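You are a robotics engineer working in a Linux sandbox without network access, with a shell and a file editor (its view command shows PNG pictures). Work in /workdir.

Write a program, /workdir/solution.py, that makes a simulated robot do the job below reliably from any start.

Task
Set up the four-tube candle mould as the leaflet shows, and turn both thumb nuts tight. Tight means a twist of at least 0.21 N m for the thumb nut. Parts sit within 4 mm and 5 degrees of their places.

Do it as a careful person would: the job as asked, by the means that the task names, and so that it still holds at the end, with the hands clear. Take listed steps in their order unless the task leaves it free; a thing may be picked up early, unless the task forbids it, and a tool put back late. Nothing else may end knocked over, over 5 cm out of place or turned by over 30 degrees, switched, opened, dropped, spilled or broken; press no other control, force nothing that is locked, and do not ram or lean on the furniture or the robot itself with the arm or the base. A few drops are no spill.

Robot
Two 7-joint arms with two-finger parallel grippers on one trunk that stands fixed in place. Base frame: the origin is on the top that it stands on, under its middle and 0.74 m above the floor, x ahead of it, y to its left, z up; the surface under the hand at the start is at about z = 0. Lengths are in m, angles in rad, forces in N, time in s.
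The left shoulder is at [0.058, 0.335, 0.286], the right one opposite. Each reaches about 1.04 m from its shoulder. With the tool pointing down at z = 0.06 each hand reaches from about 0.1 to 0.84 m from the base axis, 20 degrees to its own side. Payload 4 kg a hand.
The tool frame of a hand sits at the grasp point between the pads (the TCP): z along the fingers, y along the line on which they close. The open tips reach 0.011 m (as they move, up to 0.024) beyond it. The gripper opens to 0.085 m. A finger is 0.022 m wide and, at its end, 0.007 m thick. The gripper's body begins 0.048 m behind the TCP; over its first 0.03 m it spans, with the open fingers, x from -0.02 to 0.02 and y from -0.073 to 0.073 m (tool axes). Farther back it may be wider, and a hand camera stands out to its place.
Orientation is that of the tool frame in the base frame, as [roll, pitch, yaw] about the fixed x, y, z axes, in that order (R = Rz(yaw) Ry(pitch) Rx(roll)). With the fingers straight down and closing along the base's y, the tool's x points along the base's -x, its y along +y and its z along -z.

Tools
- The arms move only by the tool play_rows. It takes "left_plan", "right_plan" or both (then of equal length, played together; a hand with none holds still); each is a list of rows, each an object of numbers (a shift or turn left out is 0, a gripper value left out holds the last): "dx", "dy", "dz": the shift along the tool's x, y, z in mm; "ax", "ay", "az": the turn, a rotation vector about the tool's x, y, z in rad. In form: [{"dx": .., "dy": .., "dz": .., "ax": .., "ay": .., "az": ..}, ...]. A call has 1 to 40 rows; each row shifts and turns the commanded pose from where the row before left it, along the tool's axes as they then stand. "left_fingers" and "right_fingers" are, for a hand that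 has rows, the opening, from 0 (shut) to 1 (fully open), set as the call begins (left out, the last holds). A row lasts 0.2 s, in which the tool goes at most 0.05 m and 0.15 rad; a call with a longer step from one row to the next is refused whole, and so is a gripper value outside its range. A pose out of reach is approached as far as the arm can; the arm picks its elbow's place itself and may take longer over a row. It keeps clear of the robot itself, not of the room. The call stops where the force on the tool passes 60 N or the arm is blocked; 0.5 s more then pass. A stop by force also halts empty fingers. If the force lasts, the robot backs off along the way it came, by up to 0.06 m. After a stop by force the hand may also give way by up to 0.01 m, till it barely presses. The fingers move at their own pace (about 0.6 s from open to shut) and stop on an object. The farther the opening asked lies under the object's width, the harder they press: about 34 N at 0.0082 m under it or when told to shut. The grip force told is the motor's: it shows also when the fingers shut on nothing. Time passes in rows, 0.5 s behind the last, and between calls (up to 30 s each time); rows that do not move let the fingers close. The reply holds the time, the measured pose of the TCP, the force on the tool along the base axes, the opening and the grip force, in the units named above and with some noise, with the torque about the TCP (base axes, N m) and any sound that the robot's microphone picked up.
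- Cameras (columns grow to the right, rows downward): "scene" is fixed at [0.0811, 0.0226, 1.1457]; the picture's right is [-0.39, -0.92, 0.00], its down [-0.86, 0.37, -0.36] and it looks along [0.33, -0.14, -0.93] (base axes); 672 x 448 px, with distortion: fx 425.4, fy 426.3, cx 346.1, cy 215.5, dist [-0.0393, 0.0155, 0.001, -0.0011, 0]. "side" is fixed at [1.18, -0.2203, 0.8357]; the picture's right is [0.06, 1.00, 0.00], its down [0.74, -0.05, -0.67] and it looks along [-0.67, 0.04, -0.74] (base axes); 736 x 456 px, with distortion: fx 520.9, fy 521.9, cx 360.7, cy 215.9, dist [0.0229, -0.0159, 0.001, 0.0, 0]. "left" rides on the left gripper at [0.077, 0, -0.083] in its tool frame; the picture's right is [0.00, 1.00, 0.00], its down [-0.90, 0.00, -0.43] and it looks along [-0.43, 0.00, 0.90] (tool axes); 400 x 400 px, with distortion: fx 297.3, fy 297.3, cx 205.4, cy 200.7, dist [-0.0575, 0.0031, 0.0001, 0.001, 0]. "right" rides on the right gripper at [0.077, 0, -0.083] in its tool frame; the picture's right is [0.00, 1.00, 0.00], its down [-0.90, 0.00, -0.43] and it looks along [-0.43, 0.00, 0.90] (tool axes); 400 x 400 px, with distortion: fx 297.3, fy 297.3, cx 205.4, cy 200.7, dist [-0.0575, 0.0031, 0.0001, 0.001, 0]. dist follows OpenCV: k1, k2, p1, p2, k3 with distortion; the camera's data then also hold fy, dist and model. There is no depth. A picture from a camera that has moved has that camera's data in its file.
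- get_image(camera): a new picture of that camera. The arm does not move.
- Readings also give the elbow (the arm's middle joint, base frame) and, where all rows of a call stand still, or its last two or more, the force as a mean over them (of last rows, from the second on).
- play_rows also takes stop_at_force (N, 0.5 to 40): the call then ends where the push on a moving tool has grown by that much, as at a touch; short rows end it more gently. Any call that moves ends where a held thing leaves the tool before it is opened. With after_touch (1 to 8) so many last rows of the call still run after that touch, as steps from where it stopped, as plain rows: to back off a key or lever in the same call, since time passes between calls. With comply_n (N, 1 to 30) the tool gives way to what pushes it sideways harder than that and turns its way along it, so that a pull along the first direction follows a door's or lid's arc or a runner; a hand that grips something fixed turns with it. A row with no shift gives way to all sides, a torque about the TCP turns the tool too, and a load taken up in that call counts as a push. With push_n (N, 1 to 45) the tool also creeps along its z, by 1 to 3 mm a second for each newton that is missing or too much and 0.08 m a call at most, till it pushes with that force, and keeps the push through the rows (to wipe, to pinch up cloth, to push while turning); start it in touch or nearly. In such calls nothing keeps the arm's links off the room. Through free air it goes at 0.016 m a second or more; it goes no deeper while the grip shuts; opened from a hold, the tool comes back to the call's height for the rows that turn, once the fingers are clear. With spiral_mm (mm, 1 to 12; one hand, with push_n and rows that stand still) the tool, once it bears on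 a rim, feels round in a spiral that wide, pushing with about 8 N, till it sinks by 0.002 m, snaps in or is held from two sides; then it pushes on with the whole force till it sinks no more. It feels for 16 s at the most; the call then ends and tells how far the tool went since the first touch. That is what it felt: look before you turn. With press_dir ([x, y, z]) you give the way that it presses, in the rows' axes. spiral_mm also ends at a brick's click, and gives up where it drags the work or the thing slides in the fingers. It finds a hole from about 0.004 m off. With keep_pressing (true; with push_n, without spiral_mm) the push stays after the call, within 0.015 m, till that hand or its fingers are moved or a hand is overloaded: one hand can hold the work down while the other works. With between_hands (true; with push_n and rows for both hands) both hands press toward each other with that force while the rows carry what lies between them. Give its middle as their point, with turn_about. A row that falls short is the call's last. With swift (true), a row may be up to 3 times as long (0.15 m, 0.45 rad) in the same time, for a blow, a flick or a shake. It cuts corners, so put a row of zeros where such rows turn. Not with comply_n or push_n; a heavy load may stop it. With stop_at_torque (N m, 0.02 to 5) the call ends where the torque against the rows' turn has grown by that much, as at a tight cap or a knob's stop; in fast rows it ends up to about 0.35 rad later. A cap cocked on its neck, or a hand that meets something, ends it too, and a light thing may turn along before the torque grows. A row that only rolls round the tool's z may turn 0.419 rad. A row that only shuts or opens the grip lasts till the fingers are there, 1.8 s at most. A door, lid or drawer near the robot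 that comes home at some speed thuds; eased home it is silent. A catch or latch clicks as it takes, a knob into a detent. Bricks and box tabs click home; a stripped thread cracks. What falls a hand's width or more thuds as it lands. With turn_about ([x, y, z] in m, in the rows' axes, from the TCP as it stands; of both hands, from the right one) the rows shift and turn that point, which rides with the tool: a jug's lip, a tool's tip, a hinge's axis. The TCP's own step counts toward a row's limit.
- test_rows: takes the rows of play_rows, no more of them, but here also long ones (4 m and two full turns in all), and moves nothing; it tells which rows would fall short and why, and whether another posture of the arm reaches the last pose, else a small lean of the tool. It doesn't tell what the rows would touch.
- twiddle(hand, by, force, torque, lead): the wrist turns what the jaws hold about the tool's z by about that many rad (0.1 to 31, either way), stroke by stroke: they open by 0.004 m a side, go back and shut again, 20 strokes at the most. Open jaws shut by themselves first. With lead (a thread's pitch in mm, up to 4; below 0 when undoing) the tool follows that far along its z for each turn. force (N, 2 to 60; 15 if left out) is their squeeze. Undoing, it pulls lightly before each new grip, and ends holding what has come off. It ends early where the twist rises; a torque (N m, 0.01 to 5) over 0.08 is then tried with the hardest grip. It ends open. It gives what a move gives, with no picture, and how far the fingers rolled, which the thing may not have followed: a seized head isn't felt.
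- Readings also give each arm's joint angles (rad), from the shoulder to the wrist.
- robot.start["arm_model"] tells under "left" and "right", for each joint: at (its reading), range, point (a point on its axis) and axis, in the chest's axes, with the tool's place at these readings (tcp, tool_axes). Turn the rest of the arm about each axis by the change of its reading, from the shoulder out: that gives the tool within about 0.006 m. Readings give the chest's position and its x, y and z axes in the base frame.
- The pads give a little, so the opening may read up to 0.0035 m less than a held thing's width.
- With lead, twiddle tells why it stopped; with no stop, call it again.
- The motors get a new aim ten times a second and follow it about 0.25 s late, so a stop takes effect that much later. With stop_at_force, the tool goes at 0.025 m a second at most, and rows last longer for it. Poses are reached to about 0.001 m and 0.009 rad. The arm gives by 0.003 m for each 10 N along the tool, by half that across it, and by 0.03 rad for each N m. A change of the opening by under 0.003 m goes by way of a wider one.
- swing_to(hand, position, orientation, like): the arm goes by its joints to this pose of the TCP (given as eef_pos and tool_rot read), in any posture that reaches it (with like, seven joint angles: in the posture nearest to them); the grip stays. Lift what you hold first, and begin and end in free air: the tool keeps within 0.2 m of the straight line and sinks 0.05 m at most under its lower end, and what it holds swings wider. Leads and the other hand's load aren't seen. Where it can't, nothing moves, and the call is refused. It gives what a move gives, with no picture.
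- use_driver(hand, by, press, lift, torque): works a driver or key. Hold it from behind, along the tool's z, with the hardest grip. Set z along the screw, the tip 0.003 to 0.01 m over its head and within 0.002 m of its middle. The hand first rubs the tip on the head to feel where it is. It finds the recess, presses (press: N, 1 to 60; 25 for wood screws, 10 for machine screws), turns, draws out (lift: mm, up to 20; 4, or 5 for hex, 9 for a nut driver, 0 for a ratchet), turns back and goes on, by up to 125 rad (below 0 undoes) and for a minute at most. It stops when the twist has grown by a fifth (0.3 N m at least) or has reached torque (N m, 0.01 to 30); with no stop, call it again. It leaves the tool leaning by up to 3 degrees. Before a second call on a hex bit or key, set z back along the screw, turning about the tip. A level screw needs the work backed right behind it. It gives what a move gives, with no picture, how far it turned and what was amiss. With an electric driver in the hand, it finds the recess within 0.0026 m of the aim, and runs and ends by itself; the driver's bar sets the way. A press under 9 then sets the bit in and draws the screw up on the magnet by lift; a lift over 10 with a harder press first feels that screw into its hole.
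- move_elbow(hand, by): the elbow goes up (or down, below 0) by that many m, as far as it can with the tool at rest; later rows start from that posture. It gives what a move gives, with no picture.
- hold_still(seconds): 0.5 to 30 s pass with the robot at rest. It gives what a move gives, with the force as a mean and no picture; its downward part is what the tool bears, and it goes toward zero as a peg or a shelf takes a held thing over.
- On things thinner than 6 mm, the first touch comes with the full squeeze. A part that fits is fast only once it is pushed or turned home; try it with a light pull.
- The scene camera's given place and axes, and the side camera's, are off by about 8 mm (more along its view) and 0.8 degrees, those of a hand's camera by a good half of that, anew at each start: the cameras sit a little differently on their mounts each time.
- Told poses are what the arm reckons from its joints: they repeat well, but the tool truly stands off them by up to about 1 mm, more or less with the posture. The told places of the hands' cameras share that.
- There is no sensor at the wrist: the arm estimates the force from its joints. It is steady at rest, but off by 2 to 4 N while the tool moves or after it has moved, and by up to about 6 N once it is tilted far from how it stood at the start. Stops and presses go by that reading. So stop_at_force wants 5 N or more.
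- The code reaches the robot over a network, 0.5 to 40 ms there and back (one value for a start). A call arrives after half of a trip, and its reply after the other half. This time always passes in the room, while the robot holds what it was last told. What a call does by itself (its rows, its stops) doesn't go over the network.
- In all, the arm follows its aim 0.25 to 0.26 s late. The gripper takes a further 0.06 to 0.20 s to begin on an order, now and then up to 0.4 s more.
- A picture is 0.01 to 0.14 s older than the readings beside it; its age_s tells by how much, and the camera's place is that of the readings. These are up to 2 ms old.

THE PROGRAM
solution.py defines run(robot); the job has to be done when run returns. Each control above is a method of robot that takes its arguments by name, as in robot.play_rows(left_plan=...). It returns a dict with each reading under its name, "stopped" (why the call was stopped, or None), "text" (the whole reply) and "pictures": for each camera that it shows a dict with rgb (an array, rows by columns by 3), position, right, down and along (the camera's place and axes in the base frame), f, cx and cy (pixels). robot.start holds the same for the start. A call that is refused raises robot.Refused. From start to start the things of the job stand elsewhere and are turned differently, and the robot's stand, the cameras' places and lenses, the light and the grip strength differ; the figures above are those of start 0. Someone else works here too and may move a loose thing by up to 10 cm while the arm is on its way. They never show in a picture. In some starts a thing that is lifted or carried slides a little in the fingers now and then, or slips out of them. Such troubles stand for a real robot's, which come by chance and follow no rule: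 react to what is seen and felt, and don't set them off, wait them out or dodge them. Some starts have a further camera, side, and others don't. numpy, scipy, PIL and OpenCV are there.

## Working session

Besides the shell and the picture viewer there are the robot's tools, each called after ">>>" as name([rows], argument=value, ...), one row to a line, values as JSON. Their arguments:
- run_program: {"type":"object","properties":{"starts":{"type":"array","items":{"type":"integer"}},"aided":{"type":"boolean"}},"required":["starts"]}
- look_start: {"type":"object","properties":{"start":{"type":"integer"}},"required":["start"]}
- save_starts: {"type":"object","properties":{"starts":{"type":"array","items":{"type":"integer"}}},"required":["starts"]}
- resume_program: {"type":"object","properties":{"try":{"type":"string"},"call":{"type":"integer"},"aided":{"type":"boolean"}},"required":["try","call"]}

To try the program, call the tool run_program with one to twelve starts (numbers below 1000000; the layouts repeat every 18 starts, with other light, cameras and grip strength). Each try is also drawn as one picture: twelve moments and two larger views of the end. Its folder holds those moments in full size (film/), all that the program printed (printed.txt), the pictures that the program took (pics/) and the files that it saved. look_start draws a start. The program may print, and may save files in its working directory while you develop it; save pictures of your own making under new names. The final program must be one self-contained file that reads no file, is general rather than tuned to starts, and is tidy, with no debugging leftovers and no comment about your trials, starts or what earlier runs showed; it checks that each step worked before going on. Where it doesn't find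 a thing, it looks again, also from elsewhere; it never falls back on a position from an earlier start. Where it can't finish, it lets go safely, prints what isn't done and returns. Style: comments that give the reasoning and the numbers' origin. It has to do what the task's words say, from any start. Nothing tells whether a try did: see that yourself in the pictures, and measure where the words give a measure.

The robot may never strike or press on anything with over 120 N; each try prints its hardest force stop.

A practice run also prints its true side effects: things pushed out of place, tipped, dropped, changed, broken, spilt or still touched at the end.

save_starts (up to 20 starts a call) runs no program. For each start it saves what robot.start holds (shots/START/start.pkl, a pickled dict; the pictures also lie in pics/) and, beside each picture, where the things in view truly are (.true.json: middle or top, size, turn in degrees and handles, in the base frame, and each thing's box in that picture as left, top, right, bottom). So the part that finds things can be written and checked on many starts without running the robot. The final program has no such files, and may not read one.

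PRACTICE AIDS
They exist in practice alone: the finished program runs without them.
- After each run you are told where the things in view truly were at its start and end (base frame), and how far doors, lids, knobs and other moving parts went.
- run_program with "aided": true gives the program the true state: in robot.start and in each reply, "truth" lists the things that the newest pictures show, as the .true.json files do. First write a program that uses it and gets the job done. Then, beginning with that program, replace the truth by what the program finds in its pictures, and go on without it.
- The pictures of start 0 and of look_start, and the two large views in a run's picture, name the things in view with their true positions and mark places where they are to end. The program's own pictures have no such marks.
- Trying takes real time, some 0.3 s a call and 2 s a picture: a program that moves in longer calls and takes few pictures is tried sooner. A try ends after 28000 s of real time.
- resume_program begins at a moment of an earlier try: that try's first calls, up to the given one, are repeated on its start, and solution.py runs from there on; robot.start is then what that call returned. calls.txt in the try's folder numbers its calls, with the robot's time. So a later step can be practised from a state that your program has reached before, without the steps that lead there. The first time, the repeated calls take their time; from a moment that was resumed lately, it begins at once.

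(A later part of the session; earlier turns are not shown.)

>>> run_program(starts=[1027,1038,1020,1024,1067,1006,1097,1031,1099,1079], aided=true)

```text
start 1027: the program ran to its end; ended at 1308 s after 587 calls; force stops 0; side effects: none; picture: runs/035_start1027/film.png
truly, at the start (base frame, m): mould base middle [0.552, -0.086, 0.082], turned -119.0 degrees; wick pin middle [0.731, -0.129, 0.083], turned 143.0 degrees; mould tube middle [0.811, -0.189, 0.069], turned 143.0 degrees; wick pin middle [0.692, -0.182, 0.083], turned 143.0 degrees; mould tube middle [0.772, -0.242, 0.069], turned 143.0 degrees; wick pin middle [0.652, -0.235, 0.083], turned 143.0 degrees; mould tube middle [0.733, -0.295, 0.069], turned 143.0 degrees; wick pin middle [0.613, -0.288, 0.083], turned 143.0 degrees; mould tube middle [0.693, -0.348, 0.069], turned 143.0 degrees; top plate middle [0.361, 0.105, 0.03], turned -147.0 degrees; spacer sleeve middle [0.286, 0.175, 0.068], turned 123.0 degrees; spacer sleeve middle [0.227, 0.136, 0.068], turned 123.0 degrees; thumb nut middle [0.345, 0.254, 0.017], turned -131.0 degrees; thumb nut middle [0.207, 0.335, 0.008], turned -157.0 degrees; pan board middle [0.326, 0.159, 0.012], turned 123.0 degrees; mould leaflet middle [0.264, -0.216, 0.133], turned 131.0 degrees
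truly, at the end (base frame, m): mould base middle [0.552, -0.087, 0.082], turned -119.0 degrees; wick pin middle [0.524, -0.136, 0.081], turned 136.0 degrees; mould tube middle [0.524, -0.136, 0.083], turned -134.0 degrees; wick pin middle [0.58, -0.037, 0.081], turned 178.0 degrees; mould tube middle [0.579, -0.038, 0.083], turned -179.0 degrees; wick pin middle [0.561, -0.07, 0.081], turned 156.0 degrees; mould tube middle [0.56, -0.07, 0.083], turned -156.0 degrees; wick pin middle [0.542, -0.103, 0.081], turned 179.0 degrees; mould tube middle [0.542, -0.104, 0.083], turned -134.0 degrees; top plate middle [0.552, -0.087, 0.145], turned -119.0 degrees; spacer sleeve middle [0.495, -0.19, 0.077], turned 71.0 degrees; spacer sleeve middle [0.609, 0.017, 0.077], turned 4.0 degrees; thumb nut middle [0.495, -0.19, 0.149], turned 177.0 degrees; thumb nut middle [0.61, 0.017, 0.149], turned 81.0 degrees; tube board middle [0.72, -0.245, 0.012], turned 143.0 degrees
Looking again: it is not clear how the thumb nut lies.
The mould is set up and both thumb nuts are tight.

start 1038: the program ran to its end; ended at 1605 s after 760 calls; force stops 0; side effects: none; picture: runs/035_start1038/film.png
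truly, at the start (base frame, m): mould base middle [0.488, 0.0, 0.082], turned -137.0 degrees; wick pin middle [0.707, -0.12, 0.083], turned 148.0 degrees; mould tube middle [0.792, -0.173, 0.069], turned 148.0 degrees; wick pin middle [0.672, -0.177, 0.083], turned 148.0 degrees; mould tube middle [0.757, -0.229, 0.069], turned 148.0 degrees; wick pin middle [0.637, -0.233, 0.083], turned 148.0 degrees; mould tube middle [0.722, -0.285, 0.069], turned 148.0 degrees; wick pin middle [0.602, -0.289, 0.083], turned 148.0 degrees; mould tube middle [0.687, -0.341, 0.069], turned 148.0 degrees; top plate middle [0.311, 0.187, 0.03], turned -130.0 degrees; spacer sleeve middle [0.219, 0.232, 0.068], turned 140.0 degrees; spacer sleeve middle [0.173, 0.179, 0.068], turned 140.0 degrees; thumb nut middle [0.131, 0.084, 0.008], turned -90.0 degrees; thumb nut middle [0.35, 0.068, 0.008], turned -44.0 degrees; pan board middle [0.261, 0.229, 0.012], turned 140.0 degrees; mould leaflet middle [0.239, -0.173, 0.133], turned 137.0 degrees
truly, at the end (base frame, m): mould base middle [0.488, 0.0, 0.082], turned -137.0 degrees; wick pin middle [0.447, -0.04, 0.081], turned 174.0 degrees; mould tube middle [0.474, -0.014, 0.083], turned -146.0 degrees; wick pin middle [0.53, 0.039, 0.081], turned -169.0 degrees; mould tube middle [0.447, -0.04, 0.083], turned -168.0 degrees; wick pin middle [0.502, 0.012, 0.081], turned -146.0 degrees; mould tube middle [0.53, 0.039, 0.083], turned -147.0 degrees; wick pin middle [0.474, -0.014, 0.081], turned -169.0 degrees; mould tube middle [0.502, 0.012, 0.083], turned -147.0 degrees; top plate middle [0.488, 0.0, 0.145], turned -137.0 degrees; spacer sleeve middle [0.574, 0.08, 0.077], turned 115.0 degrees; spacer sleeve middle [0.403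, -0.081, 0.077], turned -155.0 degrees; thumb nut middle [0.402, -0.081, 0.149], turned -159.0 degrees; thumb nut middle [0.574, 0.081, 0.149], turned -90.0 degrees; tube board middle [0.706, -0.236, 0.012], turned 148.0 degrees
Looking again: the wick pin is not seen in the hand.
Looking again: the top plate does not sit in its place.
Looking again: the top plate has to wait till the mould is checked.
The mould is set up and both thumb nuts are tight.

start 1020: the program ran to its end; ended at 2030 s after 969 calls; force stops 0; side effects: none; picture: runs/035_start1020/film.png
truly, at the start (base frame, m): mould base middle [0.488, 0.0, 0.082], turned -137.0 degrees; wick pin middle [0.707, -0.12, 0.083], turned 148.0 degrees; mould tube middle [0.792, -0.173, 0.069], turned 148.0 degrees; wick pin middle [0.672, -0.177, 0.083], turned 148.0 degrees; mould tube middle [0.757, -0.229, 0.069], turned 148.0 degrees; wick pin middle [0.637, -0.233, 0.083], turned 148.0 degrees; mould tube middle [0.722, -0.285, 0.069], turned 148.0 degrees; wick pin middle [0.602, -0.289, 0.083], turned 148.0 degrees; mould tube middle [0.687, -0.341, 0.069], turned 148.0 degrees; top plate middle [0.311, 0.187, 0.03], turned -130.0 degrees; spacer sleeve middle [0.219, 0.232, 0.068], turned 140.0 degrees; spacer sleeve middle [0.173, 0.179, 0.068], turned 140.0 degrees; thumb nut middle [0.131, 0.084, 0.008], turned -90.0 degrees; thumb nut middle [0.35, 0.068, 0.008], turned -44.0 degrees; pan board middle [0.261, 0.229, 0.012], turned 140.0 degrees; stock carton middle [0.077, -0.789, 0.311], turned 136.0 degrees
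truly, at the end (base frame, m): mould base middle [0.488, 0.0, 0.082], turned -137.0 degrees; wick pin middle [0.446, -0.039, 0.081], turned 34.0 degrees; mould tube middle [0.446, -0.04, 0.083], turned 169.0 degrees; wick pin middle [0.53, 0.039, 0.081], turned 145.0 degrees; mould tube middle [0.473, -0.014, 0.083], turned -169.0 degrees; wick pin middle [0.502, 0.013, 0.081], turned -169.0 degrees; mould tube middle [0.502, 0.012, 0.083], turned 147.0 degrees; wick pin middle [0.474, -0.013, 0.081], turned -169.0 degrees; mould tube middle [0.53, 0.038, 0.083], turned -146.0 degrees; top plate middle [0.488, 0.0, 0.145], turned -137.0 degrees; spacer sleeve middle [0.574, 0.081, 0.077], turned 93.0 degrees; spacer sleeve middle [0.402, -0.081, 0.077], turned 149.0 degrees; thumb nut middle [0.402, -0.081, 0.149], turned -122.0 degrees; thumb nut middle [0.574, 0.081, 0.149], turned -158.0 degrees; tube board middle [0.706, -0.237, 0.012], turned 148.0 degrees
Looking again: the wick pin is not between the fingers.
Looking again: the tube is not between the fingers.
Looking again: the fingers met something over the tube.
Looking again: the tube is not between the fingers.
Looking again: the tube is not where it was seen.
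The mould is set up and both thumb nuts are tight.

start 1024: the program ran to its end; ended at 1492 s after 690 calls; force stops 0; side effects: none; picture: runs/035_start1024/film.png
truly, at the start (base frame, m): mould base middle [0.518, -0.025, 0.082], turned 165.0 degrees; wick pin middle [0.781, -0.154, 0.083], turned 133.0 degrees; mould tube middle [0.848, -0.228, 0.069], turned 133.0 degrees; wick pin middle [0.732, -0.199, 0.083], turned 133.0 degrees; mould tube middle [0.8, -0.272, 0.069], turned 133.0 degrees; wick pin middle [0.684, -0.243, 0.083], turned 133.0 degrees; mould tube middle [0.751, -0.317, 0.069], turned 133.0 degrees; wick pin middle [0.635, -0.288, 0.083], turned 133.0 degrees; mould tube middle [0.703, -0.362, 0.069], turned 133.0 degrees; top plate middle [0.313, 0.202, 0.03], turned -139.0 degrees; spacer sleeve middle [0.228, 0.26, 0.068], turned 131.0 degrees; spacer sleeve middle [0.175, 0.214, 0.068], turned 131.0 degrees; thumb nut middle [0.19, 0.331, 0.017], turned -90.0 degrees; thumb nut middle [0.463, 0.197, 0.008], turned 121.0 degrees; stock carton middle [0.077, -0.789, 0.311], turned 136.0 degrees; pan board middle [0.27, 0.251, 0.012], turned 131.0 degrees
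truly, at the end (base frame, m): mould base middle [0.519, -0.025, 0.082], turned 165.0 degrees; wick pin middle [0.573, -0.04, 0.081], turned 91.0 degrees; mould tube middle [0.573, -0.04, 0.083], turned 110.0 degrees; wick pin middle [0.5, -0.02, 0.081], turned -153.0 degrees; mould tube middle [0.463, -0.009, 0.083], turned 140.0 degrees; wick pin middle [0.463, -0.01, 0.081], turned 139.0 degrees; mould tube middle [0.536, -0.029, 0.083], turned 140.0 degrees; wick pin middle [0.537, -0.03, 0.081], turned -16.0 degrees; mould tube middle [0.499, -0.02, 0.083], turned 140.0 degrees; top plate middle [0.518, -0.026, 0.145], turned 165.0 degrees; spacer sleeve middle [0.632, -0.057, 0.077], turned 75.0 degrees; spacer sleeve middle [0.405, 0.006, 0.077], turned 138.0 degrees; thumb nut middle [0.405, 0.006, 0.149], turned -40.0 degrees; thumb nut middle [0.632, -0.056, 0.149], turned 9.0 degrees; tube board middle [0.748, -0.265, 0.012], turned 133.0 degrees; mould leaflet middle [0.3, -0.228, 0.133], turned 133.0 degrees
Looking again: the wick pin is not between the fingers.
Looking again: the tube is not between the fingers.
Looking again: it is not clear how the thumb nut lies.
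The mould is set up and both thumb nuts are tight.

start 1067: the program ran to its end; ended at 1588 s after 733 calls; force stops 0; side effects: none; picture: runs/035_start1067/film.png
truly, at the start (base frame, m): mould base middle [0.475, -0.006, 0.082], turned 89.0 degrees; wick pin middle [0.73, -0.1, 0.083], turned 140.0 degrees; mould tube middle [0.807, -0.164, 0.069], turned 140.0 degrees; wick pin middle [0.688, -0.151, 0.083], turned 140.0 degrees; mould tube middle [0.765, -0.215, 0.069], turned 140.0 degrees; wick pin middle [0.646, -0.202, 0.083], turned 140.0 degrees; mould tube middle [0.722, -0.266, 0.069], turned 140.0 degrees; wick pin middle [0.603, -0.252, 0.083], turned 140.0 degrees; mould tube middle [0.68, -0.316, 0.069], turned 140.0 degrees; top plate middle [0.307, 0.146, 0.03], turned -135.0 degrees; spacer sleeve middle [0.219, 0.199, 0.068], turned 135.0 degrees; spacer sleeve middle [0.17, 0.15, 0.068], turned 135.0 degrees; thumb nut middle [0.244, 0.329, 0.017], turned 99.0 degrees; thumb nut middle [0.296, 0.076, 0.017], turned -4.0 degrees; pan board middle [0.262, 0.192, 0.012], turned 135.0 degrees; stock carton middle [0.077, -0.789, 0.311], turned 136.0 degrees
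truly, at the end (base frame, m): mould base middle [0.475, -0.006, 0.082], turned 89.0 degrees; wick pin middle [0.474, -0.025, 0.081], turned 163.0 degrees; mould tube middle [0.475, -0.024, 0.083], turned -132.0 degrees; wick pin middle [0.476, 0.051, 0.081], turned 52.0 degrees; mould tube middle [0.476, 0.05, 0.083], turned -154.0 degrees; wick pin middle [0.475, 0.013, 0.081], turned -177.0 degrees; mould tube middle [0.474, 0.012, 0.083], turned -155.0 degrees; wick pin middle [0.473, -0.062, 0.081], turned -178.0 degrees; mould tube middle [0.473, -0.062, 0.083], turned -75.0 degrees; top plate middle [0.475, -0.005, 0.145], turned -91.0 degrees; spacer sleeve middle [0.473, -0.123, 0.077], turned 111.0 degrees; spacer sleeve middle [0.476, 0.111, 0.077], turned 30.0 degrees; thumb nut middle [0.477, 0.112, 0.149], turned 52.0 degrees; thumb nut middle [0.473, -0.124, 0.149], turned -57.0 degrees; tube board middle [0.713, -0.215, 0.012], turned 140.0 degrees
Looking again: the wick pin is not between the fingers.
Looking again: the tube is not between the fingers.
Looking again: the spacer sleeve is not between the fingers.
Looking again: the thumb nut is not between the fingers.
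The mould is set up and both thumb nuts are tight.

start 1006: the program ran to its end; ended at 2868 s after 1454 calls; force stops 0; side effects: none; picture: runs/035_start1006/film.png
truly, at the start (base frame, m): mould base middle [0.518, -0.025, 0.082], turned 165.0 degrees; wick pin middle [0.781, -0.154, 0.083], turned 133.0 degrees; mould tube middle [0.848, -0.228, 0.069], turned 133.0 degrees; wick pin middle [0.732, -0.199, 0.083], turned 133.0 degrees; mould tube middle [0.8, -0.272, 0.069], turned 133.0 degrees; wick pin middle [0.684, -0.243, 0.083], turned 133.0 degrees; mould tube middle [0.751, -0.317, 0.069], turned 133.0 degrees; wick pin middle [0.635, -0.288, 0.083], turned 133.0 degrees; mould tube middle [0.703, -0.362, 0.069], turned 133.0 degrees; top plate middle [0.313, 0.202, 0.03], turned -139.0 degrees; spacer sleeve middle [0.228, 0.26, 0.068], turned 131.0 degrees; spacer sleeve middle [0.175, 0.214, 0.068], turned 131.0 degrees; thumb nut middle [0.19, 0.331, 0.017], turned -90.0 degrees; thumb nut middle [0.463, 0.197, 0.008], turned 121.0 degrees; mould leaflet middle [0.3, -0.228, 0.133], turned 133.0 degrees; pan board middle [0.27, 0.251, 0.012], turned 131.0 degrees
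truly, at the end (base frame, m): mould base middle [0.519, -0.025, 0.082], turned 165.0 degrees; wick pin middle [0.573, -0.04, 0.081], turned 160.0 degrees; mould tube middle [0.573, -0.04, 0.083], turned 117.0 degrees; wick pin middle [0.5, -0.02, 0.081], turned 117.0 degrees; mould tube middle [0.5, -0.02, 0.083], turned 117.0 degrees; wick pin middle [0.463, -0.01, 0.081], turned 117.0 degrees; mould tube middle [0.463, -0.01, 0.083], turned 128.0 degrees; wick pin middle [0.536, -0.03, 0.081], turned -152.0 degrees; mould tube middle [0.536, -0.03, 0.083], turned 140.0 degrees; top plate middle [0.518, -0.024, 0.145], turned 165.0 degrees; spacer sleeve middle [0.404, 0.006, 0.077], turned -96.0 degrees; spacer sleeve middle [0.633, -0.056, 0.077], turned 74.0 degrees; thumb nut middle [0.632, -0.056, 0.149], turned 112.0 degrees; thumb nut middle [0.405, 0.006, 0.149], turned 42.0 degrees; tube board middle [0.748, -0.265, 0.012], turned 133.0 degrees; mould leaflet middle [0.292, -0.241, 0.133], turned 136.0 degrees
Looking again: the tube is not between the fingers.
Looking again: the spacer sleeve is not between the fingers.
Looking again: the thumb nut is not between the fingers.
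Looking again: the thumb nut is not between the fingers.
Looking again: it is not clear how the thumb nut lies.
Looking again: the fingers met something over the thumb nut.
Trying once more: no thumb nut is to be seen.
Looking again: the fingers met something over the thumb nut.
Looking again: the thumb nut is not between the fingers.
Looking again: the thumb nut is not between the fingers.
Looking again: the thumb nut is not between the fingers.
The mould is set up and both thumb nuts are tight.

start 1097: the program ran to its end; ended at 1296 s after 571 calls; force stops 0; side effects: none; picture: runs/035_start1097/film.png
truly, at the start (base frame, m): mould base middle [0.478, 0.0, 0.082], turned 15.0 degrees; wick pin middle [0.748, -0.136, 0.083], turned 128.0 degrees; mould tube middle [0.81, -0.215, 0.069], turned 128.0 degrees; wick pin middle [0.696, -0.177, 0.083], turned 128.0 degrees; mould tube middle [0.758, -0.256, 0.069], turned 128.0 degrees; wick pin middle [0.644, -0.218, 0.083], turned 128.0 degrees; mould tube middle [0.706, -0.296, 0.069], turned 128.0 degrees; wick pin middle [0.592, -0.258, 0.083], turned 128.0 degrees; mould tube middle [0.654, -0.337, 0.069], turned 128.0 degrees; top plate middle [0.315, 0.165, 0.03], turned -131.0 degrees; spacer sleeve middle [0.223, 0.212, 0.068], turned 139.0 degrees; spacer sleeve middle [0.177, 0.159, 0.068], turned 139.0 degrees; thumb nut middle [0.359, 0.355, 0.008], turned 11.0 degrees; thumb nut middle [0.094, 0.187, 0.017], turned -48.0 degrees; stock carton middle [0.077, -0.789, 0.311], turned 136.0 degrees; pan board middle [0.266, 0.207, 0.012], turned 139.0 degrees
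truly, at the end (base frame, m): mould base middle [0.479, 0.0, 0.082], turned 15.0 degrees; wick pin middle [0.533, 0.016, 0.081], turned 145.0 degrees; mould tube middle [0.533, 0.016, 0.083], turned 144.0 degrees; wick pin middle [0.461, -0.004, 0.081], turned -80.0 degrees; mould tube middle [0.46, -0.004, 0.083], turned -59.0 degrees; wick pin middle [0.423, -0.015, 0.081], turned 100.0 degrees; mould tube middle [0.423, -0.015, 0.083], turned 121.0 degrees; wick pin middle [0.497, 0.005, 0.081], turned -125.0 degrees; mould tube middle [0.496, 0.005, 0.083], turned 143.0 degrees; top plate middle [0.478, 0.001, 0.145], turned -165.0 degrees; spacer sleeve middle [0.592, 0.032, 0.077], turned 87.0 degrees; spacer sleeve middle [0.365, -0.031, 0.077], turned 154.0 degrees; thumb nut middle [0.592, 0.032, 0.149], turned 69.0 degrees; thumb nut middle [0.365, -0.031, 0.149], turned 84.0 degrees; tube board middle [0.707, -0.245, 0.012], turned 128.0 degrees; mould leaflet middle [0.318, -0.242, 0.133], turned 134.0 degrees
The mould is set up and both thumb nuts are tight.

start 1031: the program ran to its end; ended at 1285 s after 551 calls; force stops 0; side effects: none; picture: runs/035_start1031/film.png
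truly, at the start (base frame, m): mould base middle [0.475, -0.006, 0.082], turned 89.0 degrees; wick pin middle [0.73, -0.1, 0.083], turned 140.0 degrees; mould tube middle [0.807, -0.164, 0.069], turned 140.0 degrees; wick pin middle [0.688, -0.151, 0.083], turned 140.0 degrees; mould tube middle [0.765, -0.215, 0.069], turned 140.0 degrees; wick pin middle [0.646, -0.202, 0.083], turned 140.0 degrees; mould tube middle [0.722, -0.266, 0.069], turned 140.0 degrees; wick pin middle [0.603, -0.252, 0.083], turned 140.0 degrees; mould tube middle [0.68, -0.316, 0.069], turned 140.0 degrees; top plate middle [0.307, 0.146, 0.03], turned -135.0 degrees; spacer sleeve middle [0.219, 0.199, 0.068], turned 135.0 degrees; spacer sleeve middle [0.17, 0.15, 0.068], turned 135.0 degrees; thumb nut middle [0.244, 0.329, 0.017], turned 99.0 degrees; thumb nut middle [0.296, 0.076, 0.017], turned -4.0 degrees; stock carton middle [0.077, -0.789, 0.311], turned 136.0 degrees; pan board middle [0.262, 0.192, 0.012], turned 135.0 degrees
truly, at the end (base frame, m): mould base middle [0.475, -0.006, 0.082], turned 89.0 degrees; wick pin middle [0.474, -0.025, 0.081], turned -154.0 degrees; mould tube middle [0.474, -0.025, 0.083], turned 49.0 degrees; wick pin middle [0.475, 0.051, 0.081], turned -176.0 degrees; mould tube middle [0.475, 0.05, 0.083], turned -154.0 degrees; wick pin middle [0.475, 0.013, 0.081], turned -176.0 degrees; mould tube middle [0.475, 0.012, 0.083], turned -154.0 degrees; wick pin middle [0.474, -0.063, 0.081], turned -86.0 degrees; mould tube middle [0.474, -0.064, 0.083], turned -86.0 degrees; top plate middle [0.474, -0.007, 0.145], turned -91.0 degrees; spacer sleeve middle [0.473, -0.123, 0.077], turned 134.0 degrees; spacer sleeve middle [0.476,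 0.112, 0.077], turned 89.0 degrees; thumb nut middle [0.477, 0.112, 0.149], turned 58.0 degrees; thumb nut middle [0.473, -0.124, 0.149], turned -51.0 degrees; tube board middle [0.713, -0.215, 0.012], turned 140.0 degrees
The mould is set up and both thumb nuts are tight.

start 1099: the program ran to its end; ended at 1512 s after 641 calls; force stops 0; side effects: none; picture: runs/035_start1099/film.png
truly, at the start (base frame, m): mould base middle [0.552, -0.086, 0.082], turned -119.0 degrees; wick pin middle [0.731, -0.129, 0.083], turned 143.0 degrees; mould tube middle [0.811, -0.189, 0.069], turned 143.0 degrees; wick pin middle [0.692, -0.182, 0.083], turned 143.0 degrees; mould tube middle [0.772, -0.242, 0.069], turned 143.0 degrees; wick pin middle [0.652, -0.235, 0.083], turned 143.0 degrees; mould tube middle [0.733, -0.295, 0.069], turned 143.0 degrees; wick pin middle [0.613, -0.288, 0.083], turned 143.0 degrees; mould tube middle [0.693, -0.348, 0.069], turned 143.0 degrees; top plate middle [0.361, 0.105, 0.03], turned -147.0 degrees; spacer sleeve middle [0.286, 0.175, 0.068], turned 123.0 degrees; spacer sleeve middle [0.227, 0.136, 0.068], turned 123.0 degrees; thumb nut middle [0.345, 0.254, 0.017], turned -131.0 degrees; thumb nut middle [0.207, 0.335, 0.008], turned -157.0 degrees; mould leaflet middle [0.264, -0.216, 0.133], turned 131.0 degrees; pan board middle [0.326, 0.159, 0.012], turned 123.0 degrees
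truly, at the end (base frame, m): mould base middle [0.552, -0.087, 0.082], turned -119.0 degrees; wick pin middle [0.524, -0.137, 0.081], turned 44.0 degrees; mould tube middle [0.523, -0.137, 0.083], turned 24.0 degrees; wick pin middle [0.58, -0.037, 0.081], turned 177.0 degrees; mould tube middle [0.58, -0.038, 0.083], turned -179.0 degrees; wick pin middle [0.562, -0.071, 0.081], turned 112.0 degrees; mould tube middle [0.562, -0.071, 0.083], turned -134.0 degrees; wick pin middle [0.543, -0.104, 0.081], turned -68.0 degrees; mould tube middle [0.543, -0.104, 0.083], turned 46.0 degrees; top plate middle [0.552, -0.087, 0.145], turned -119.0 degrees; spacer sleeve middle [0.495, -0.19, 0.077], turned 93.0 degrees; spacer sleeve middle [0.609, 0.016, 0.077], turned 25.0 degrees; thumb nut middle [0.494, -0.19, 0.149], turned 97.0 degrees; thumb nut middle [0.61, 0.016, 0.149], turned 149.0 degrees; tube board middle [0.72, -0.245, 0.012], turned 143.0 degrees
Looking again: it is not clear how the thumb nut lies.
The mould is set up and both thumb nuts are tight.

start 1079: the program ran to its end; ended at 1329 s after 607 calls; force stops 0; side effects: none; picture: runs/035_start1079/film.png
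truly, at the start (base frame, m): mould base middle [0.478, 0.0, 0.082], turned 15.0 degrees; wick pin middle [0.748, -0.136, 0.083], turned 128.0 degrees; mould tube middle [0.81, -0.215, 0.069], turned 128.0 degrees; wick pin middle [0.696, -0.177, 0.083], turned 128.0 degrees; mould tube middle [0.758, -0.256, 0.069], turned 128.0 degrees; wick pin middle [0.644, -0.218, 0.083], turned 128.0 degrees; mould tube middle [0.706, -0.296, 0.069], turned 128.0 degrees; wick pin middle [0.592, -0.258, 0.083], turned 128.0 degrees; mould tube middle [0.654, -0.337, 0.069], turned 128.0 degrees; top plate middle [0.315, 0.165, 0.03], turned -131.0 degrees; spacer sleeve middle [0.223, 0.212, 0.068], turned 139.0 degrees; spacer sleeve middle [0.177, 0.159, 0.068], turned 139.0 degrees; thumb nut middle [0.359, 0.355, 0.008], turned 11.0 degrees; thumb nut middle [0.094, 0.187, 0.017], turned -48.0 degrees; mould leaflet middle [0.318, -0.242, 0.133], turned 134.0 degrees; pan board middle [0.266, 0.207, 0.012], turned 139.0 degrees
truly, at the end (base frame, m): mould base middle [0.478, 0.0, 0.082], turned 15.0 degrees; wick pin middle [0.533, 0.015, 0.081], turned 120.0 degrees; mould tube middle [0.532, 0.015, 0.083], turned 144.0 degrees; wick pin middle [0.46, -0.005, 0.081], turned 145.0 degrees; mould tube middle [0.459, -0.005, 0.083], turned 143.0 degrees; wick pin middle [0.423, -0.015, 0.081], turned 100.0 degrees; mould tube middle [0.423, -0.015, 0.083], turned 143.0 degrees; wick pin middle [0.496, 0.005, 0.081], turned 167.0 degrees; mould tube middle [0.496, 0.005, 0.083], turned 166.0 degrees; top plate middle [0.479, 0.0, 0.145], turned -165.0 degrees; spacer sleeve middle [0.593, 0.031, 0.077], turned 84.0 degrees; spacer sleeve middle [0.365, -0.03,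 0.077], turned 144.0 degrees; thumb nut middle [0.592, 0.031, 0.149], turned 15.0 degrees; thumb nut middle [0.365, -0.031, 0.149], turned 59.0 degrees; tube board middle [0.707, -0.245, 0.012], turned 128.0 degrees; mould leaflet middle [0.318, -0.242, 0.133], turned 134.0 degrees
Looking again: the spacer sleeve is not between the fingers.
The mould is set up and both thumb nuts are tight.
```

```bash
cd /workdir; f=runs/035_start1006/log.txt; n=$(grep -n ">> install thumb nut" $f | head -1 | cut -d: -f1); tail -n +$n $f | grep -v "PIC\|FIT" | grep -B1 -A0 "TROUBLE\|thumb nut \[\|<< plan\|>> hand_over\|>> insert\|leant" | grep -v "^--\|TROUBLE install" | cut -c1-230 | head -120
```

```text
>> plan thumb nut 
<< plan cpu 0.4 ('left', 'pick tilt 0.35 yaw -2.36 h 0.027')
#490 [825] play_ l {'n': 8} p [457.6 191.4 183.3] r [-3.14   0.353 -2.354] F [-0.3  0.   0.5] M [-0.05 -0.14  0.17] g 0.0 17.6 stopped in row 8 (left hand): the held thing left the tool; the commanded pose is now the measured one
!! TROUBLE fetch the thumb nut is not between the fingers
<< survey cpu 2.5 
      thumb nut [190. 331.   9.] tilt 0 q 0.81 err [ 0.3  0.1 -0.5] ttilt 0.0 z 17 yaw -90
      thumb nut [431. 165.   0.] tilt 0 q 0.83 err [ 0.   0.3 -0.5] ttilt 180.0 z 8 yaw 162
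<< survey cpu 2.5 
      thumb nut [190. 331.   9.] tilt 0 q 0.81 err [ 0.3  0.1 -0.5] ttilt 0.0 z 17 yaw -90
      thumb nut [431. 165.  17.] tilt 170 q 0.81 err [0.4 1.3 1.8] ttilt 180.0 z 8 yaw 162
>> plan thumb nut 
<< plan cpu 0.3 ('left', 'pick tilt 0.50 yaw -0.27 h 0.027')
#533 [894] play_ l {'n': 7} p [197.6 329.  223.3] r [-3.138  0.496 -0.262] F [ 2.5  0.4 -0.6] M [0.13 0.27 0.13] g 28.8 23.4
>> insert left thumb nut 
>> plan thumb nut 
<< plan cpu 0.6 ('left', 'pick tilt 0.00 yaw -0.84 h -0.009')
#576 [978] play_ l {'n': 8} p [431.1 164.1 220. ] r [-3.138 -0.002 -0.831] F [-0.3  0.3  0. ] M [ 0.02 -0.07 -0.05] g 29.9 24.1
>> hand_over thumb nut
#578 [985] swing l {} p [373.2  -4.4 380.2] r [ 1.967 -1.124 -0.653] F [ 1.6  0.2 -0.3] M [ 0.14 -0.12 -0.77] g 0.0 19.7 q [ 0.08  0.47 -0.03  1.92 -1.31  1.56  1.99] heard: thud stopped (left hand): the held thing left the tool; 
!! TROUBLE hand_over the thumb nut is not between the fingers
<< survey cpu 1.4 
      thumb nut [ 310. -109.   16.] tilt 71 q 0.63 err [-2.5 -1.3  2.4] ttilt 121.0 z 16 yaw -90
>> examine thumb nut
!! TROUBLE examine it is not clear how the thumb nut lies
<< survey cpu 1.3 
      thumb nut [ 310. -112.   19.] tilt 91 q 0.68 err [-3.1 -3.3  2.6] ttilt 121.0 z 16 yaw -90
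<< survey cpu 1.2 
      thumb nut [ 310. -112.   19.] tilt 91 q 0.68 err [-3.1 -3.3  2.6] ttilt 121.0 z 16 yaw -90
>> plan thumb nut 
<< plan cpu 0.1 ('right', 'pick tilt 0.41 yaw -2.73 h -0.005')
#632 [1095] play_ r {'stop_at_force': 7, 'n': 8} p [317.4 -98.4  42. ] r [-2.812 -0.249 -2.714] F [ 0.6  2.8 -0.7] M [-0.34  0.29  0.08] g 46.4 0.0 stopped in row 8 (right hand): the force on the tool changed by as much as was ask
!! TROUBLE fetch the fingers met something over the thumb nut
<< survey cpu 1.4 
      thumb nut [ 308. -107.   12.] tilt 67 q 0.65 err [-2.6 -1.5 -1.6] ttilt 124.0 z 16 yaw -95
<< survey cpu 2.6 
      thumb nut [ 310. -109.   10.] tilt 61 q 0.58 err [-1.7 -2.3 -2.1] ttilt 124.0 z 16 yaw -95
<< survey cpu 0.3 
      thumb nut [ 310. -109.   10.] tilt 61 q 0.58 err [-1.7 -2.3 -2.1] ttilt 124.0 z 16 yaw -95
<< survey cpu 0.3 
      thumb nut [ 310. -109.   10.] tilt 61 q 0.58 err [-1.7 -2.3 -2.1] ttilt 124.0 z 16 yaw -95
<< survey cpu 3.4 
      thumb nut [ 310. -109.   10.] tilt 59 q 0.59 err [-1.5 -1.9 -2.2] ttilt 124.0 z 16 yaw -95
<< survey cpu 3.4 
      thumb nut [ 310. -108.   10.] tilt 58 q 0.68 err [-1.5 -1.6 -2.3] ttilt 124.0 z 16 yaw -95
<< survey cpu 2.3 
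      thumb nut [ 307. -107.   11.] tilt 63 q 0.65 err [-2.5 -1.7 -1.8] ttilt 123.0 z 16 yaw -104
>> plan thumb nut 
<< plan cpu 0.1 ('left', 'pick tilt 0.41 yaw -1.94 h -0.005')
#808 [1410] play_ l {'stop_at_force': 7, 'n': 8} p [ 317.8 -100.5   45. ] r [ 2.815 -0.248 -1.934] F [-0.5 -1.2 -0.5] M [ 0.32 -0.09 -0.15] g 46.1 0.0 stopped in row 8 (left hand): the force on the tool changed by as much as was a
!! TROUBLE fetch the fingers met something over the thumb nut
<< survey cpu 1.2 
      thumb nut [ 306. -112.   16.] tilt 96 q 0.69 err [-3.4 -4.3 -0.7] ttilt 128.0 z 16 yaw -107
<< survey cpu 1.2 
      thumb nut [ 306. -112.   16.] tilt 96 q 0.69 err [-3.4 -4.3 -0.7] ttilt 128.0 z 16 yaw -107
>> plan thumb nut 
<< plan cpu 0.1 ('right', 'pick tilt 0.39 yaw -1.88 h -0.006')
#854 [1488] play_ r {'n': 1} p [ 317.4 -101.8   43. ] r [ 2.838 -0.249 -1.941] F [-1.6  2.5 -0.7] M [-0.23  0.03  0.18] g 0.0 19.5
!! TROUBLE fetch the thumb nut is not between the fingers
<< survey cpu 1.4 
      thumb nut [308. -94.  18.] tilt 164 q 0.75 err [-2.3 -0.   3.2] ttilt 180.0 z 8 yaw -119
<< survey cpu 1.5 
      thumb nut [308. -94.  16.] tilt 176 q 0.77 err [-0.9  0.3  0.6] ttilt 180.0 z 8 yaw -119
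<< survey cpu 0.3 
      thumb nut [308. -94.  16.] tilt 176 q 0.77 err [-0.9  0.3  0.6] ttilt 180.0 z 8 yaw -119
<< survey cpu 0.3 
      thumb nut [308. -94.  16.] tilt 176 q 0.77 err [-0.9  0.3  0.6] ttilt 180.0 z 8 yaw -119
<< survey cpu 2.4 
      thumb nut [308. -94.  15.] tilt 178 q 0.78 err [-0.3  0.  -0.1] ttilt 180.0 z 8 yaw -119
<< survey cpu 1.3 
      thumb nut [308. -95.  18.] tilt 165 q 0.74 err [-2.2 -0.5  3.1] ttilt 180.0 z 8 yaw -119
<< survey cpu 1.5 
      thumb nut [308. -94.  16.] tilt 177 q 0.76 err [-0.4  0.2  0.3] ttilt 180.0 z 8 yaw -119
<< survey cpu 1.5 
      thumb nut [307. -95.  17.] tilt 172 q 0.75 err [-1.7 -0.2  1.4] ttilt 180.0 z 8 yaw -119
<< survey cpu 1.5 
      thumb nut [308. -94.  17.] tilt 173 q 0.75 err [-0.7  0.4  1.2] ttilt 180.0 z 8 yaw -119
<< survey cpu 0.5 
      thumb nut [308. -94.  17.] tilt 173 q 0.75 err [-0.7  0.4  1.2] ttilt 180.0 z 8 yaw -119
<< survey cpu 1.2 
      thumb nut [308. -94.  17.] tilt 173 q 0.75 err [-0.7  0.4  1.2] ttilt 180.0 z 8 yaw -119
<< survey cpu 0.3 
      thumb nut [308. -94.  17.] tilt 173 q 0.75 err [-0.7  0.4  1.2] ttilt 180.0 z 8 yaw -119
<< survey cpu 0.3 
      thumb nut [308. -94.  17.] tilt 173 q 0.75 err [-0.7  0.4  1.2] ttilt 180.0 z 8 yaw -119
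<< survey cpu 0.3 
      thumb nut [308. -94.  17.] tilt 173 q 0.75 err [-0.7  0.4  1.2] ttilt 180.0 z 8 yaw -119
<< survey cpu 0.3 
      thumb nut [308. -94.  17.] tilt 173 q 0.75 err [-0.7  0.4  1.2] ttilt 180.0 z 8 yaw -119
<< survey cpu 0.3 
      thumb nut [308. -94.  17.] tilt 173 q 0.75 err [-0.7  0.4  1.2] ttilt 180.0 z 8 yaw -119
<< survey cpu 0.3 
      thumb nut [308. -94.  17.] tilt 173 q 0.75 err [-0.7  0.4  1.2] ttilt 180.0 z 8 yaw -119
>> plan thumb nut 
<< plan cpu 0.5 ('right', 'pick tilt 0.62 yaw 1.73 h -0.012')
#1004 [1754] play_ r {'n': 5} p [307.2 -82.8  52.1] r [3.126 0.623 1.529] F [0.3 2.2 0.9] M [-0.11  0.28  0.08] g 0.0 19.8
!! TROUBLE fetch the thumb nut is not between the fingers
<< survey cpu 1.5 
      thumb nut [306. -92.   3.] tilt 17 q 0.74 err [-0.7  2.   1.8] ttilt 180.0 z 8 yaw -115
<< survey cpu 1.7 
      thumb nut [306. -96.  16.] tilt 174 q 0.79 err [-1.6  0.6  1. ] ttilt 180.0 z 8 yaw -115
<< survey cpu 0.3 
      thumb nut [306. -96.  16.] tilt 174 q 0.79 err [-1.6  0.6  1. ] ttilt 180.0 z 8 yaw -115
<< survey cpu 0.3 
      thumb nut [306. -96.  16.] tilt 174 q 0.79 err [-1.6  0.6  1. ] ttilt 180.0 z 8 yaw -115
<< survey cpu 1.9 
      thumb nut [306. -96.  16.] tilt 175 q 0.77 err [-1.1  0.6  0.8] ttilt 180.0 z 8 yaw -115
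<< survey cpu 1.0 
      thumb nut [306. -96.  18.] tilt 167 q 0.75 err [-2.5 -0.2  2.6] ttilt 180.0 z 8 yaw -115
<< survey cpu 1.1 
      thumb nut [306. -96.  16.] tilt 175 q 0.79 err [-1.3  0.4  0.8] ttilt 180.0 z 8 yaw -115
<< survey cpu 1.1 
      thumb nut [306. -96.  17.] tilt 171 q 0.72 err [-2.3 -0.1  1.7] ttilt 180.0 z 8 yaw -115
<< survey cpu 1.2 
      thumb nut [308. -96.  17.] tilt 171 q 0.75 err [0.1 1.3 1.7] ttilt 180.0 z 8 yaw -115
<< survey cpu 0.4 
      thumb nut [308. -96.  17.] tilt 171 q 0.75 err [0.1 1.3 1.7] ttilt 180.0 z 8 yaw -115
<< survey cpu 0.9 
      thumb nut [308. -96.  17.] tilt 171 q 0.75 err [0.1 1.3 1.7] ttilt 180.0 z 8 yaw -115
<< survey cpu 0.2 
      thumb nut [308. -96.  17.] tilt 171 q 0.75 err [0.1 1.3 1.7] ttilt 180.0 z 8 yaw -115
```

```bash
cd /workdir/dev; cat t62.py; cat sg; python t62.py 035_start1006 "mould leaflet"; python t62.py 035_start1006 "thumb nut" | tail -60
```

```text
# t62.py RUN name : history of the true places of a kind of thing
import pickle,sys,numpy as np
C=pickle.load(open(f'../runs/{sys.argv[1]}/calls.pkl','rb'));seen=[]
for i,c in enumerate(C):
    for t in c[2].get('truth') or []:
        if sys.argv[2] in t['name']:
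            k=next((s for s in seen if np.linalg.norm(np.subtract(s[0],t['centre']))<.004 and abs(s[1]-t['tilt'])<4),None)
            if k: k[3]=i+1
            else: seen.append([t['centre'],t['tilt'],i+1,i+1])
for s in seen:
    if s[3]-s[2]>=int((sys.argv+[0])[3]): print(s)
#!/bin/bash
# sg RUN from to : compact log between call numbers
awk -v a=$2 -v b=$3 '/^#/{n=substr($1,2)+0} n>=a&&n<=b' /workdir/runs/$1/log.txt | grep -v -e PIC -e "FIT confirm" -e "^      .*tilt 0 q" | sed -e "s/  */ /g; s/ M \[[^]]*\]//; s/ F \[[^]]*\]//; s/stopped in row [0-9]* ([a-z]* hand)/STOP/; s/: the force on the tool changed.*//; s/; the commanded.*//; s/play_ //; s/[a-z]*_fingers/f/; s/stop_at_force/sf/; s/'//g; s/\[ /[/g; s/ \]/]/g; s/ r \[[^]]*\]//; s/ q \[.*\]//" | cut -c1-${4:-130}
[[0.3, -0.228, 0.133], 0, 2, 850]
[[0.295, -0.235, 0.133], 0, 851, 1152]
[[0.292, -0.24, 0.133], 0, 1153, 1454]
[[0.19, 0.331, 0.017], 0, 1, 531]
[[0.463, 0.197, 0.008], 0, 1, 488]
[[0.463, 0.196, 0.033], 1, 489, 489]
[[0.431, 0.165, 0.008], 180, 490, 574]
[[0.191, 0.331, 0.042], 0, 532, 532]
[[0.191, 0.331, 0.203], 0, 533, 534]
[[0.631, -0.058, 0.202], 8, 535, 537]
[[0.631, -0.057, 0.178], 8, 538, 540]
[[0.632, -0.056, 0.158], 6, 541, 541]
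[[0.632, -0.056, 0.157], 0, 542, 1361]
[[0.431, 0.166, 0.032], 180, 575, 575]
[[0.431, 0.166, 0.202], 180, 576, 576]
[[0.43, 0.166, 0.298], 180, 577, 577]
[[0.318, -0.103, 0.016], 121, 578, 744]
[[0.314, -0.1, 0.016], 123, 745, 807]
[[0.314, -0.101, 0.016], 128, 808, 850]
[[0.312, -0.103, 0.015], 139, 851, 852]
[[0.308, -0.094, 0.008], 180, 853, 1305]
[[0.306, -0.095, 0.032], 180, 1306, 1306]
[[0.306, -0.096, 0.203], 180, 1307, 1307]
[[0.306, -0.095, 0.297], 180, 1308, 1308]
[[0.42, 0.021, 0.406], 75, 1309, 1318]
[[0.405, 0.007, 0.298], 1, 1319, 1319]
[[0.405, 0.007, 0.203], 1, 1320, 1322]
[[0.404, 0.006, 0.18], 1, 1323, 1325]
[[0.405, 0.006, 0.157], 0, 1326, 1405]
[[0.632, -0.056, 0.151], 0, 1362, 1454]
[[0.405, 0.006, 0.151], 0, 1406, 1454]
```

```bash
cd /workdir/dev; f=../runs/035_start1038/log.txt; grep -B1 "TROUBLE" $f | grep "^#\|TROUBLE" | cut -c1-100; grep -n "<< calib" $f; n=$(grep -n "TROUBLE insert" $f | head -1 | cut -d: -f1); sed -n "$((n-50)),$((n+40))p" $f | grep -v PIC | sed -e "s/  */ /g; s/ M \[[^]]*\]//; s/ F \[[^]]*\]//; s/stopped in row [0-9]* ([a-z]* hand)/STOP/; s/: the force on the tool changed.*//; s/ r \[[^]]*\]//; s/ q \[.*\]//" | cut -c1-150
```

```text
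!! TROUBLE insert the wick pin is not seen in the hand
!! TROUBLE install the wick pin is not seen in the hand
!! TROUBLE install the top plate does not sit in its place
#496 [800] play_ r {'n': 3} p [486.7  -2.3 218.6] r [-3.129  0.025  0.761] F [ 1.9 -0.5 -2.3] M [ 0.
!! TROUBLE install the top plate has to wait till the mould is checked
20:<< calibrate cpu 1.0 (array([-4.8, -0.3,  3.1,  2.3,  5.8, -0.2]), 'err [ 0.  -0.8  0. ] ttilt 0.0 dyaw 0.31', '')
34:<< calibrate cpu 1.0 (array([-4. ,  2. ,  1.4, -4.7, -2.1,  3.6]), 'err [-0.4  0.3  0. ] ttilt 0.0 dyaw 0.40', '')
 FIT fetch wick pin q 0.89 at [ 602.9 -288.2 14.6] d [ 0.5 -0. -0. ] tilt 0.0 err [0.9 0.8 3.6] ttilt 0.0
#130 [230] play_ r {'n': 2} p [ 599.9 -288. 196.4] g 20.4 0.0
 FIT fetch wick pin q 0.92 at [ 602.4 -288.5 14.6] d [-0.4 -0.3 0. ] tilt 0.0 err [0.4 0.5 3.6] ttilt 0.0
#132 [231] play_ r {'n': 2} p [ 599.7 -288. 196.5] g 20.4 0.1
#133 [234] play_ r {'stop_at_force': 7, 'n': 11} p [ 599.1 -288.2 141.5] g 20.4 0.0
#134 [235] play_ r {'right_fingers': 0.0, 'n': 3} p [ 599.1 -288.2 141.8] g 3.1 19.6
#135 [236] play_ r {'n': 1} p [ 599.1 -288.2 141.8] g 3.1 20.0
#136 [237] play_ r {'n': 5} p [ 599.1 -288.5 167.1] g 3.1 19.1
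#137 [239] play_ r {'n': 7} p [ 598.3 -288.4 322.4] g 3.1 19.4
>> insert right wick pin 
#138 [241] swing r {} p [476.1 -19.5 322.3] g 3.1 18.9
 FIT track_base mould base q 0.94 at [486.9 -0. -0. ] d [-0.9 -0.5 -0. ] tilt 0.0 err [-1.1 -0. -0. ] ttilt 0.0 dyaw 0.46
#140 [242] play_ r {'n': 1} p [476. -20.7 322.3] g 3.1 18.8
#141 [250] play_ r {'stop_at_force': 7, 'n': 39} p [475.2 -20.8 150. ] g 3.1 18.6 STOP
#142 [251] play_ r {'n': 1} p [475.3 -20.7 155.2] g 3.1 19.7
 FIT track_base mould base q 0.98 at [487. -0.2 -0. ] d [ 0.2 -0.2 -0. ] tilt 0.0 err [-1. -0.2 -0. ] ttilt 0.0 dyaw 0.41
 FIT refit_held wick pin q 0.87 at [476.2 -19.9 24.2] d [-1.7 -1.4 0. ] tilt 0.1 err [-1.9 -0.9 0.2] ttilt 1.0
#144 [252] play_ r {'n': 1} p [472.5 -14.6 155. ] g 3.1 19.2
#145 [253] play_ r {'stop_at_force': 7, 'n': 6} p [472.9 -14. 149.4] g 3.1 19.1 STOP
#146 [254] play_ r {'n': 1} p [472.8 -14.3 157. ] g 3.1 19.3
 FIT track_base mould base q 0.98 at [487. -0.1 -0. ] d [-0.1 0.1 -0. ] tilt 0.0 err [-1. -0.1 -0. ] ttilt 0.0 dyaw 0.33
 FIT refit_held wick pin q 0.93 at [471.3 -15.7 26. ] d [-2.2 -2.3 0. ] tilt 0.0 err [-2.7 -2.7 0. ] ttilt 3.0
#148 [255] play_ r {'n': 1} p [473.4 -12.3 157.2] g 3.1 19.6
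#149 [256] play_ r {'stop_at_force': 7, 'n': 7} p [474.5 -11.1 149.1] g 3.1 19.2 STOP
#150 [257] play_ r {'n': 1} p [474.2 -12.2 156.9] g 3.1 19.1
#151 [258] play_ r {'n': 1} p [474.1 -12.1 156.9] g 3.1 19.6
#152 [259] play_ r {'stop_at_force': 7, 'n': 7} p [475.1 -11.4 149. ] g 3.1 19.6 STOP
#153 [260] play_ r {'n': 1} p [474.6 -12.2 156.7] g 3.1 19.1
#154 [260] play_ r {'n': 1} p [474. -10.5 157.1] g 3.1 19.1
#155 [262] play_ r {'stop_at_force': 7, 'n': 7} p [474.8 -10.4 148.9] g 3.1 19.2 STOP
#156 [263] play_ r {'n': 1} p [474.3 -11.1 156.4] g 3.1 19.3
#157 [263] play_ r {'n': 1} p [472.5 -11.3 157.1] g 3.1 19.2
#158 [265] play_ r {'stop_at_force': 7, 'n': 6} p [473.4 -11.6 148.4] g 3.1 19.0 STOP
#159 [265] play_ r {'n': 1} p [473.1 -12. 156.5] g 3.1 19.4
#160 [266] play_ r {'n': 1} p [473. -12.1 156.2] g 3.1 19.4
#161 [268] play_ r {'stop_at_force': 7, 'n': 6} p [473.2 -12.5 148.3] g 3.1 19.2 STOP
#162 [268] play_ r {'n': 1} p [473.2 -12.9 156.7] g 3.1 18.7
#163 [269] play_ r {'n': 1} p [474. -13.7 155.8] g 3.1 19.4
#164 [270] play_ r {'stop_at_force': 7, 'n': 6} p [475.8 -13.2 147.9] g 3.1 19.3 STOP
#165 [271] play_ r {'n': 1} p [474.8 -13.6 155.6] g 3.1 18.9
#166 [272] play_ r {'n': 1} p [474.7 -12.3 156.3] g 3.1 19.3
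#167 [273] play_ r {'stop_at_force': 7, 'n': 6} p [475.8 -11.8 147.6] g 3.1 19.2 STOP
#168 [274] play_ r {'n': 1} p [474. -12.6 155.4] g 3.1 19.4
 FIT track_base mould base q 0.98 at [487.1 -0.3 -0. ] d [ 0.2 -0.2 -0. ] tilt 0.0 err [-0.9 -0.3 -0. ] ttilt 0.0 dyaw 0.41
 FIT refit_held wick pin q 0.29 at [472.5 -14.7 24.4] d [0. 0. 0.] tilt 0.3 err [ 0.5 0.7 -1.6] ttilt 10.0
!! TROUBLE insert the wick pin is not seen in the hand
!! TROUBLE install the wick pin is not seen in the hand
>> recover wick pin 
>> let_go
>> set_down 
#170 [276] play_ r {'n': 8} p [475.3 -10.9 325.5] g 3.1 19.2
#171 [278] swing r {} p [606.2 -35.3 326.2] g 3.1 19.3
 FIT refit_held wick pin q 0.02 at [604.5 -36.2 195.2] d [0. 0. 0.] tilt 0.1 err [ 1.4 0.8 -1.8] ttilt 10.0
#173 [280] play_ r {'n': 7} p [606.1 -36.3 191. ] g 3.1 19.0
#174 [284] play_ r {'stop_at_force': 7, 'n': 15} p [605.7 -35.7 128.4] g 3.1 19.0 STOP
#175 [285] play_ r {'right_fingers': 0.201, 'n': 3} p [605.4 -36.6 128.3] g 16.8 0.1
#176 [288] play_ r {'n': 9} p [605.4 -36.4 221.2] g 16.8 0.0
#177 [289] play_ r {'right_fingers': 0.362, 'n': 3} p [605.5 -36.4 221.3] g 30.7 0.0
>> survey [ 0.604 -0.037 0.069]
#178 [291] swing r {} p [526.3 13.5 346.8] g 30.7 0.0
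#179 [293] play_ r {'right_fingers': 1.0, 'n': 3} p [526.7 12.9 346.1] g 85.2 0.0
#181 [295] swing r {} p [624.7 -25.2 358.1] g 85.2 0.0
#183 [298] swing r {} p [ 602.9 -128. 346.4] g 85.2 0.0
 FIT track_base mould base q 0.94 at [487.4 0.6 -0. ] d [ 0.3 0.9 -0. ] tilt 0.0 err [-0.6 0.6 -0. ] ttilt 0.0 dyaw 0.34
 FIT confirm wick pin q 0.88 at [500.8 13.4 8.9] d [-1.3 -0.8 2.7] tilt 0.0 err [-1.2 0.4 -0.1] ttilt 0.0
 FIT confirm wick pin q 0.86 at [445.3 -39.3 8.9] d [-0.9 -0.1 1.4] tilt 0.0 err [-0.7 0.7 -0.1] ttilt 0.0
 FIT confirm wick pin q 0.89 at [528.3 39.7 10.3] d [1.6 0.4 6.7] tilt 0.0 err [-0.7 0.7 1.3] ttilt 0.0
 FIT confirm wick pin q 0.52 at [605.4 -37.6 11.6] d [ 0.6 0.6 -5. ] tilt 95.4 err [ 0.5 1.1 -4.2] ttilt 96.0
 FIT confirm wick pin q 0.85 at [445.1 -39.4 8.5] d [ 4.1 -0.7 -2.4] tilt 0.0 err [-0.9 0.6 -0.5] ttilt 0.0
<< survey cpu 1.5 
 top plate [311. 187. 22.] tilt 0 q 0.97 err [-0.2 0.3 1.3] ttilt 0.0 dyaw -0.10
 spacer sleeve [218. 233. 9.] tilt 0 q 0.97 err [-0.7 0.6 -0.5] ttilt 0.0
 spacer sleeve [173. 179. 9.] tilt 0 q 0.96 err [ 0.3 0.1 -0.5] ttilt 0.0
 thumb nut [350. 68. 0.] tilt 0 q 0.79 err [ 0.1 0. -0.5] ttilt 0.0 z 8 yaw -44
 thumb nut [130. 84. 0.] tilt 0 q 0.74 err [-0.6 0.1 -0.5] ttilt 0.0 z 8 yaw -90
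 tube [ 722. -285. 9.] tilt 0 q 0.92 err [0.3 0.4 0. ] ttilt 0.0
 tube [ 687. -341. 9.] tilt 0 q 0.90 err [0.5 0.2 0. ] ttilt 0.0
 tube [ 757. -229. 9.] tilt 0 q 0.87 err [0. 0.5 0. ] ttilt 0.0
 wick pin [605. -38. 15.] tilt 95 q 0.52 err [ 0.5 1.1 -0.5] ttilt 96.0
#185 [303] swing r {} p [403.4 36.8 346.4] g 85.2 0.0
#187 [306] swing r {} p [532.8 35.3 353.3] g 85.2 0.2
```

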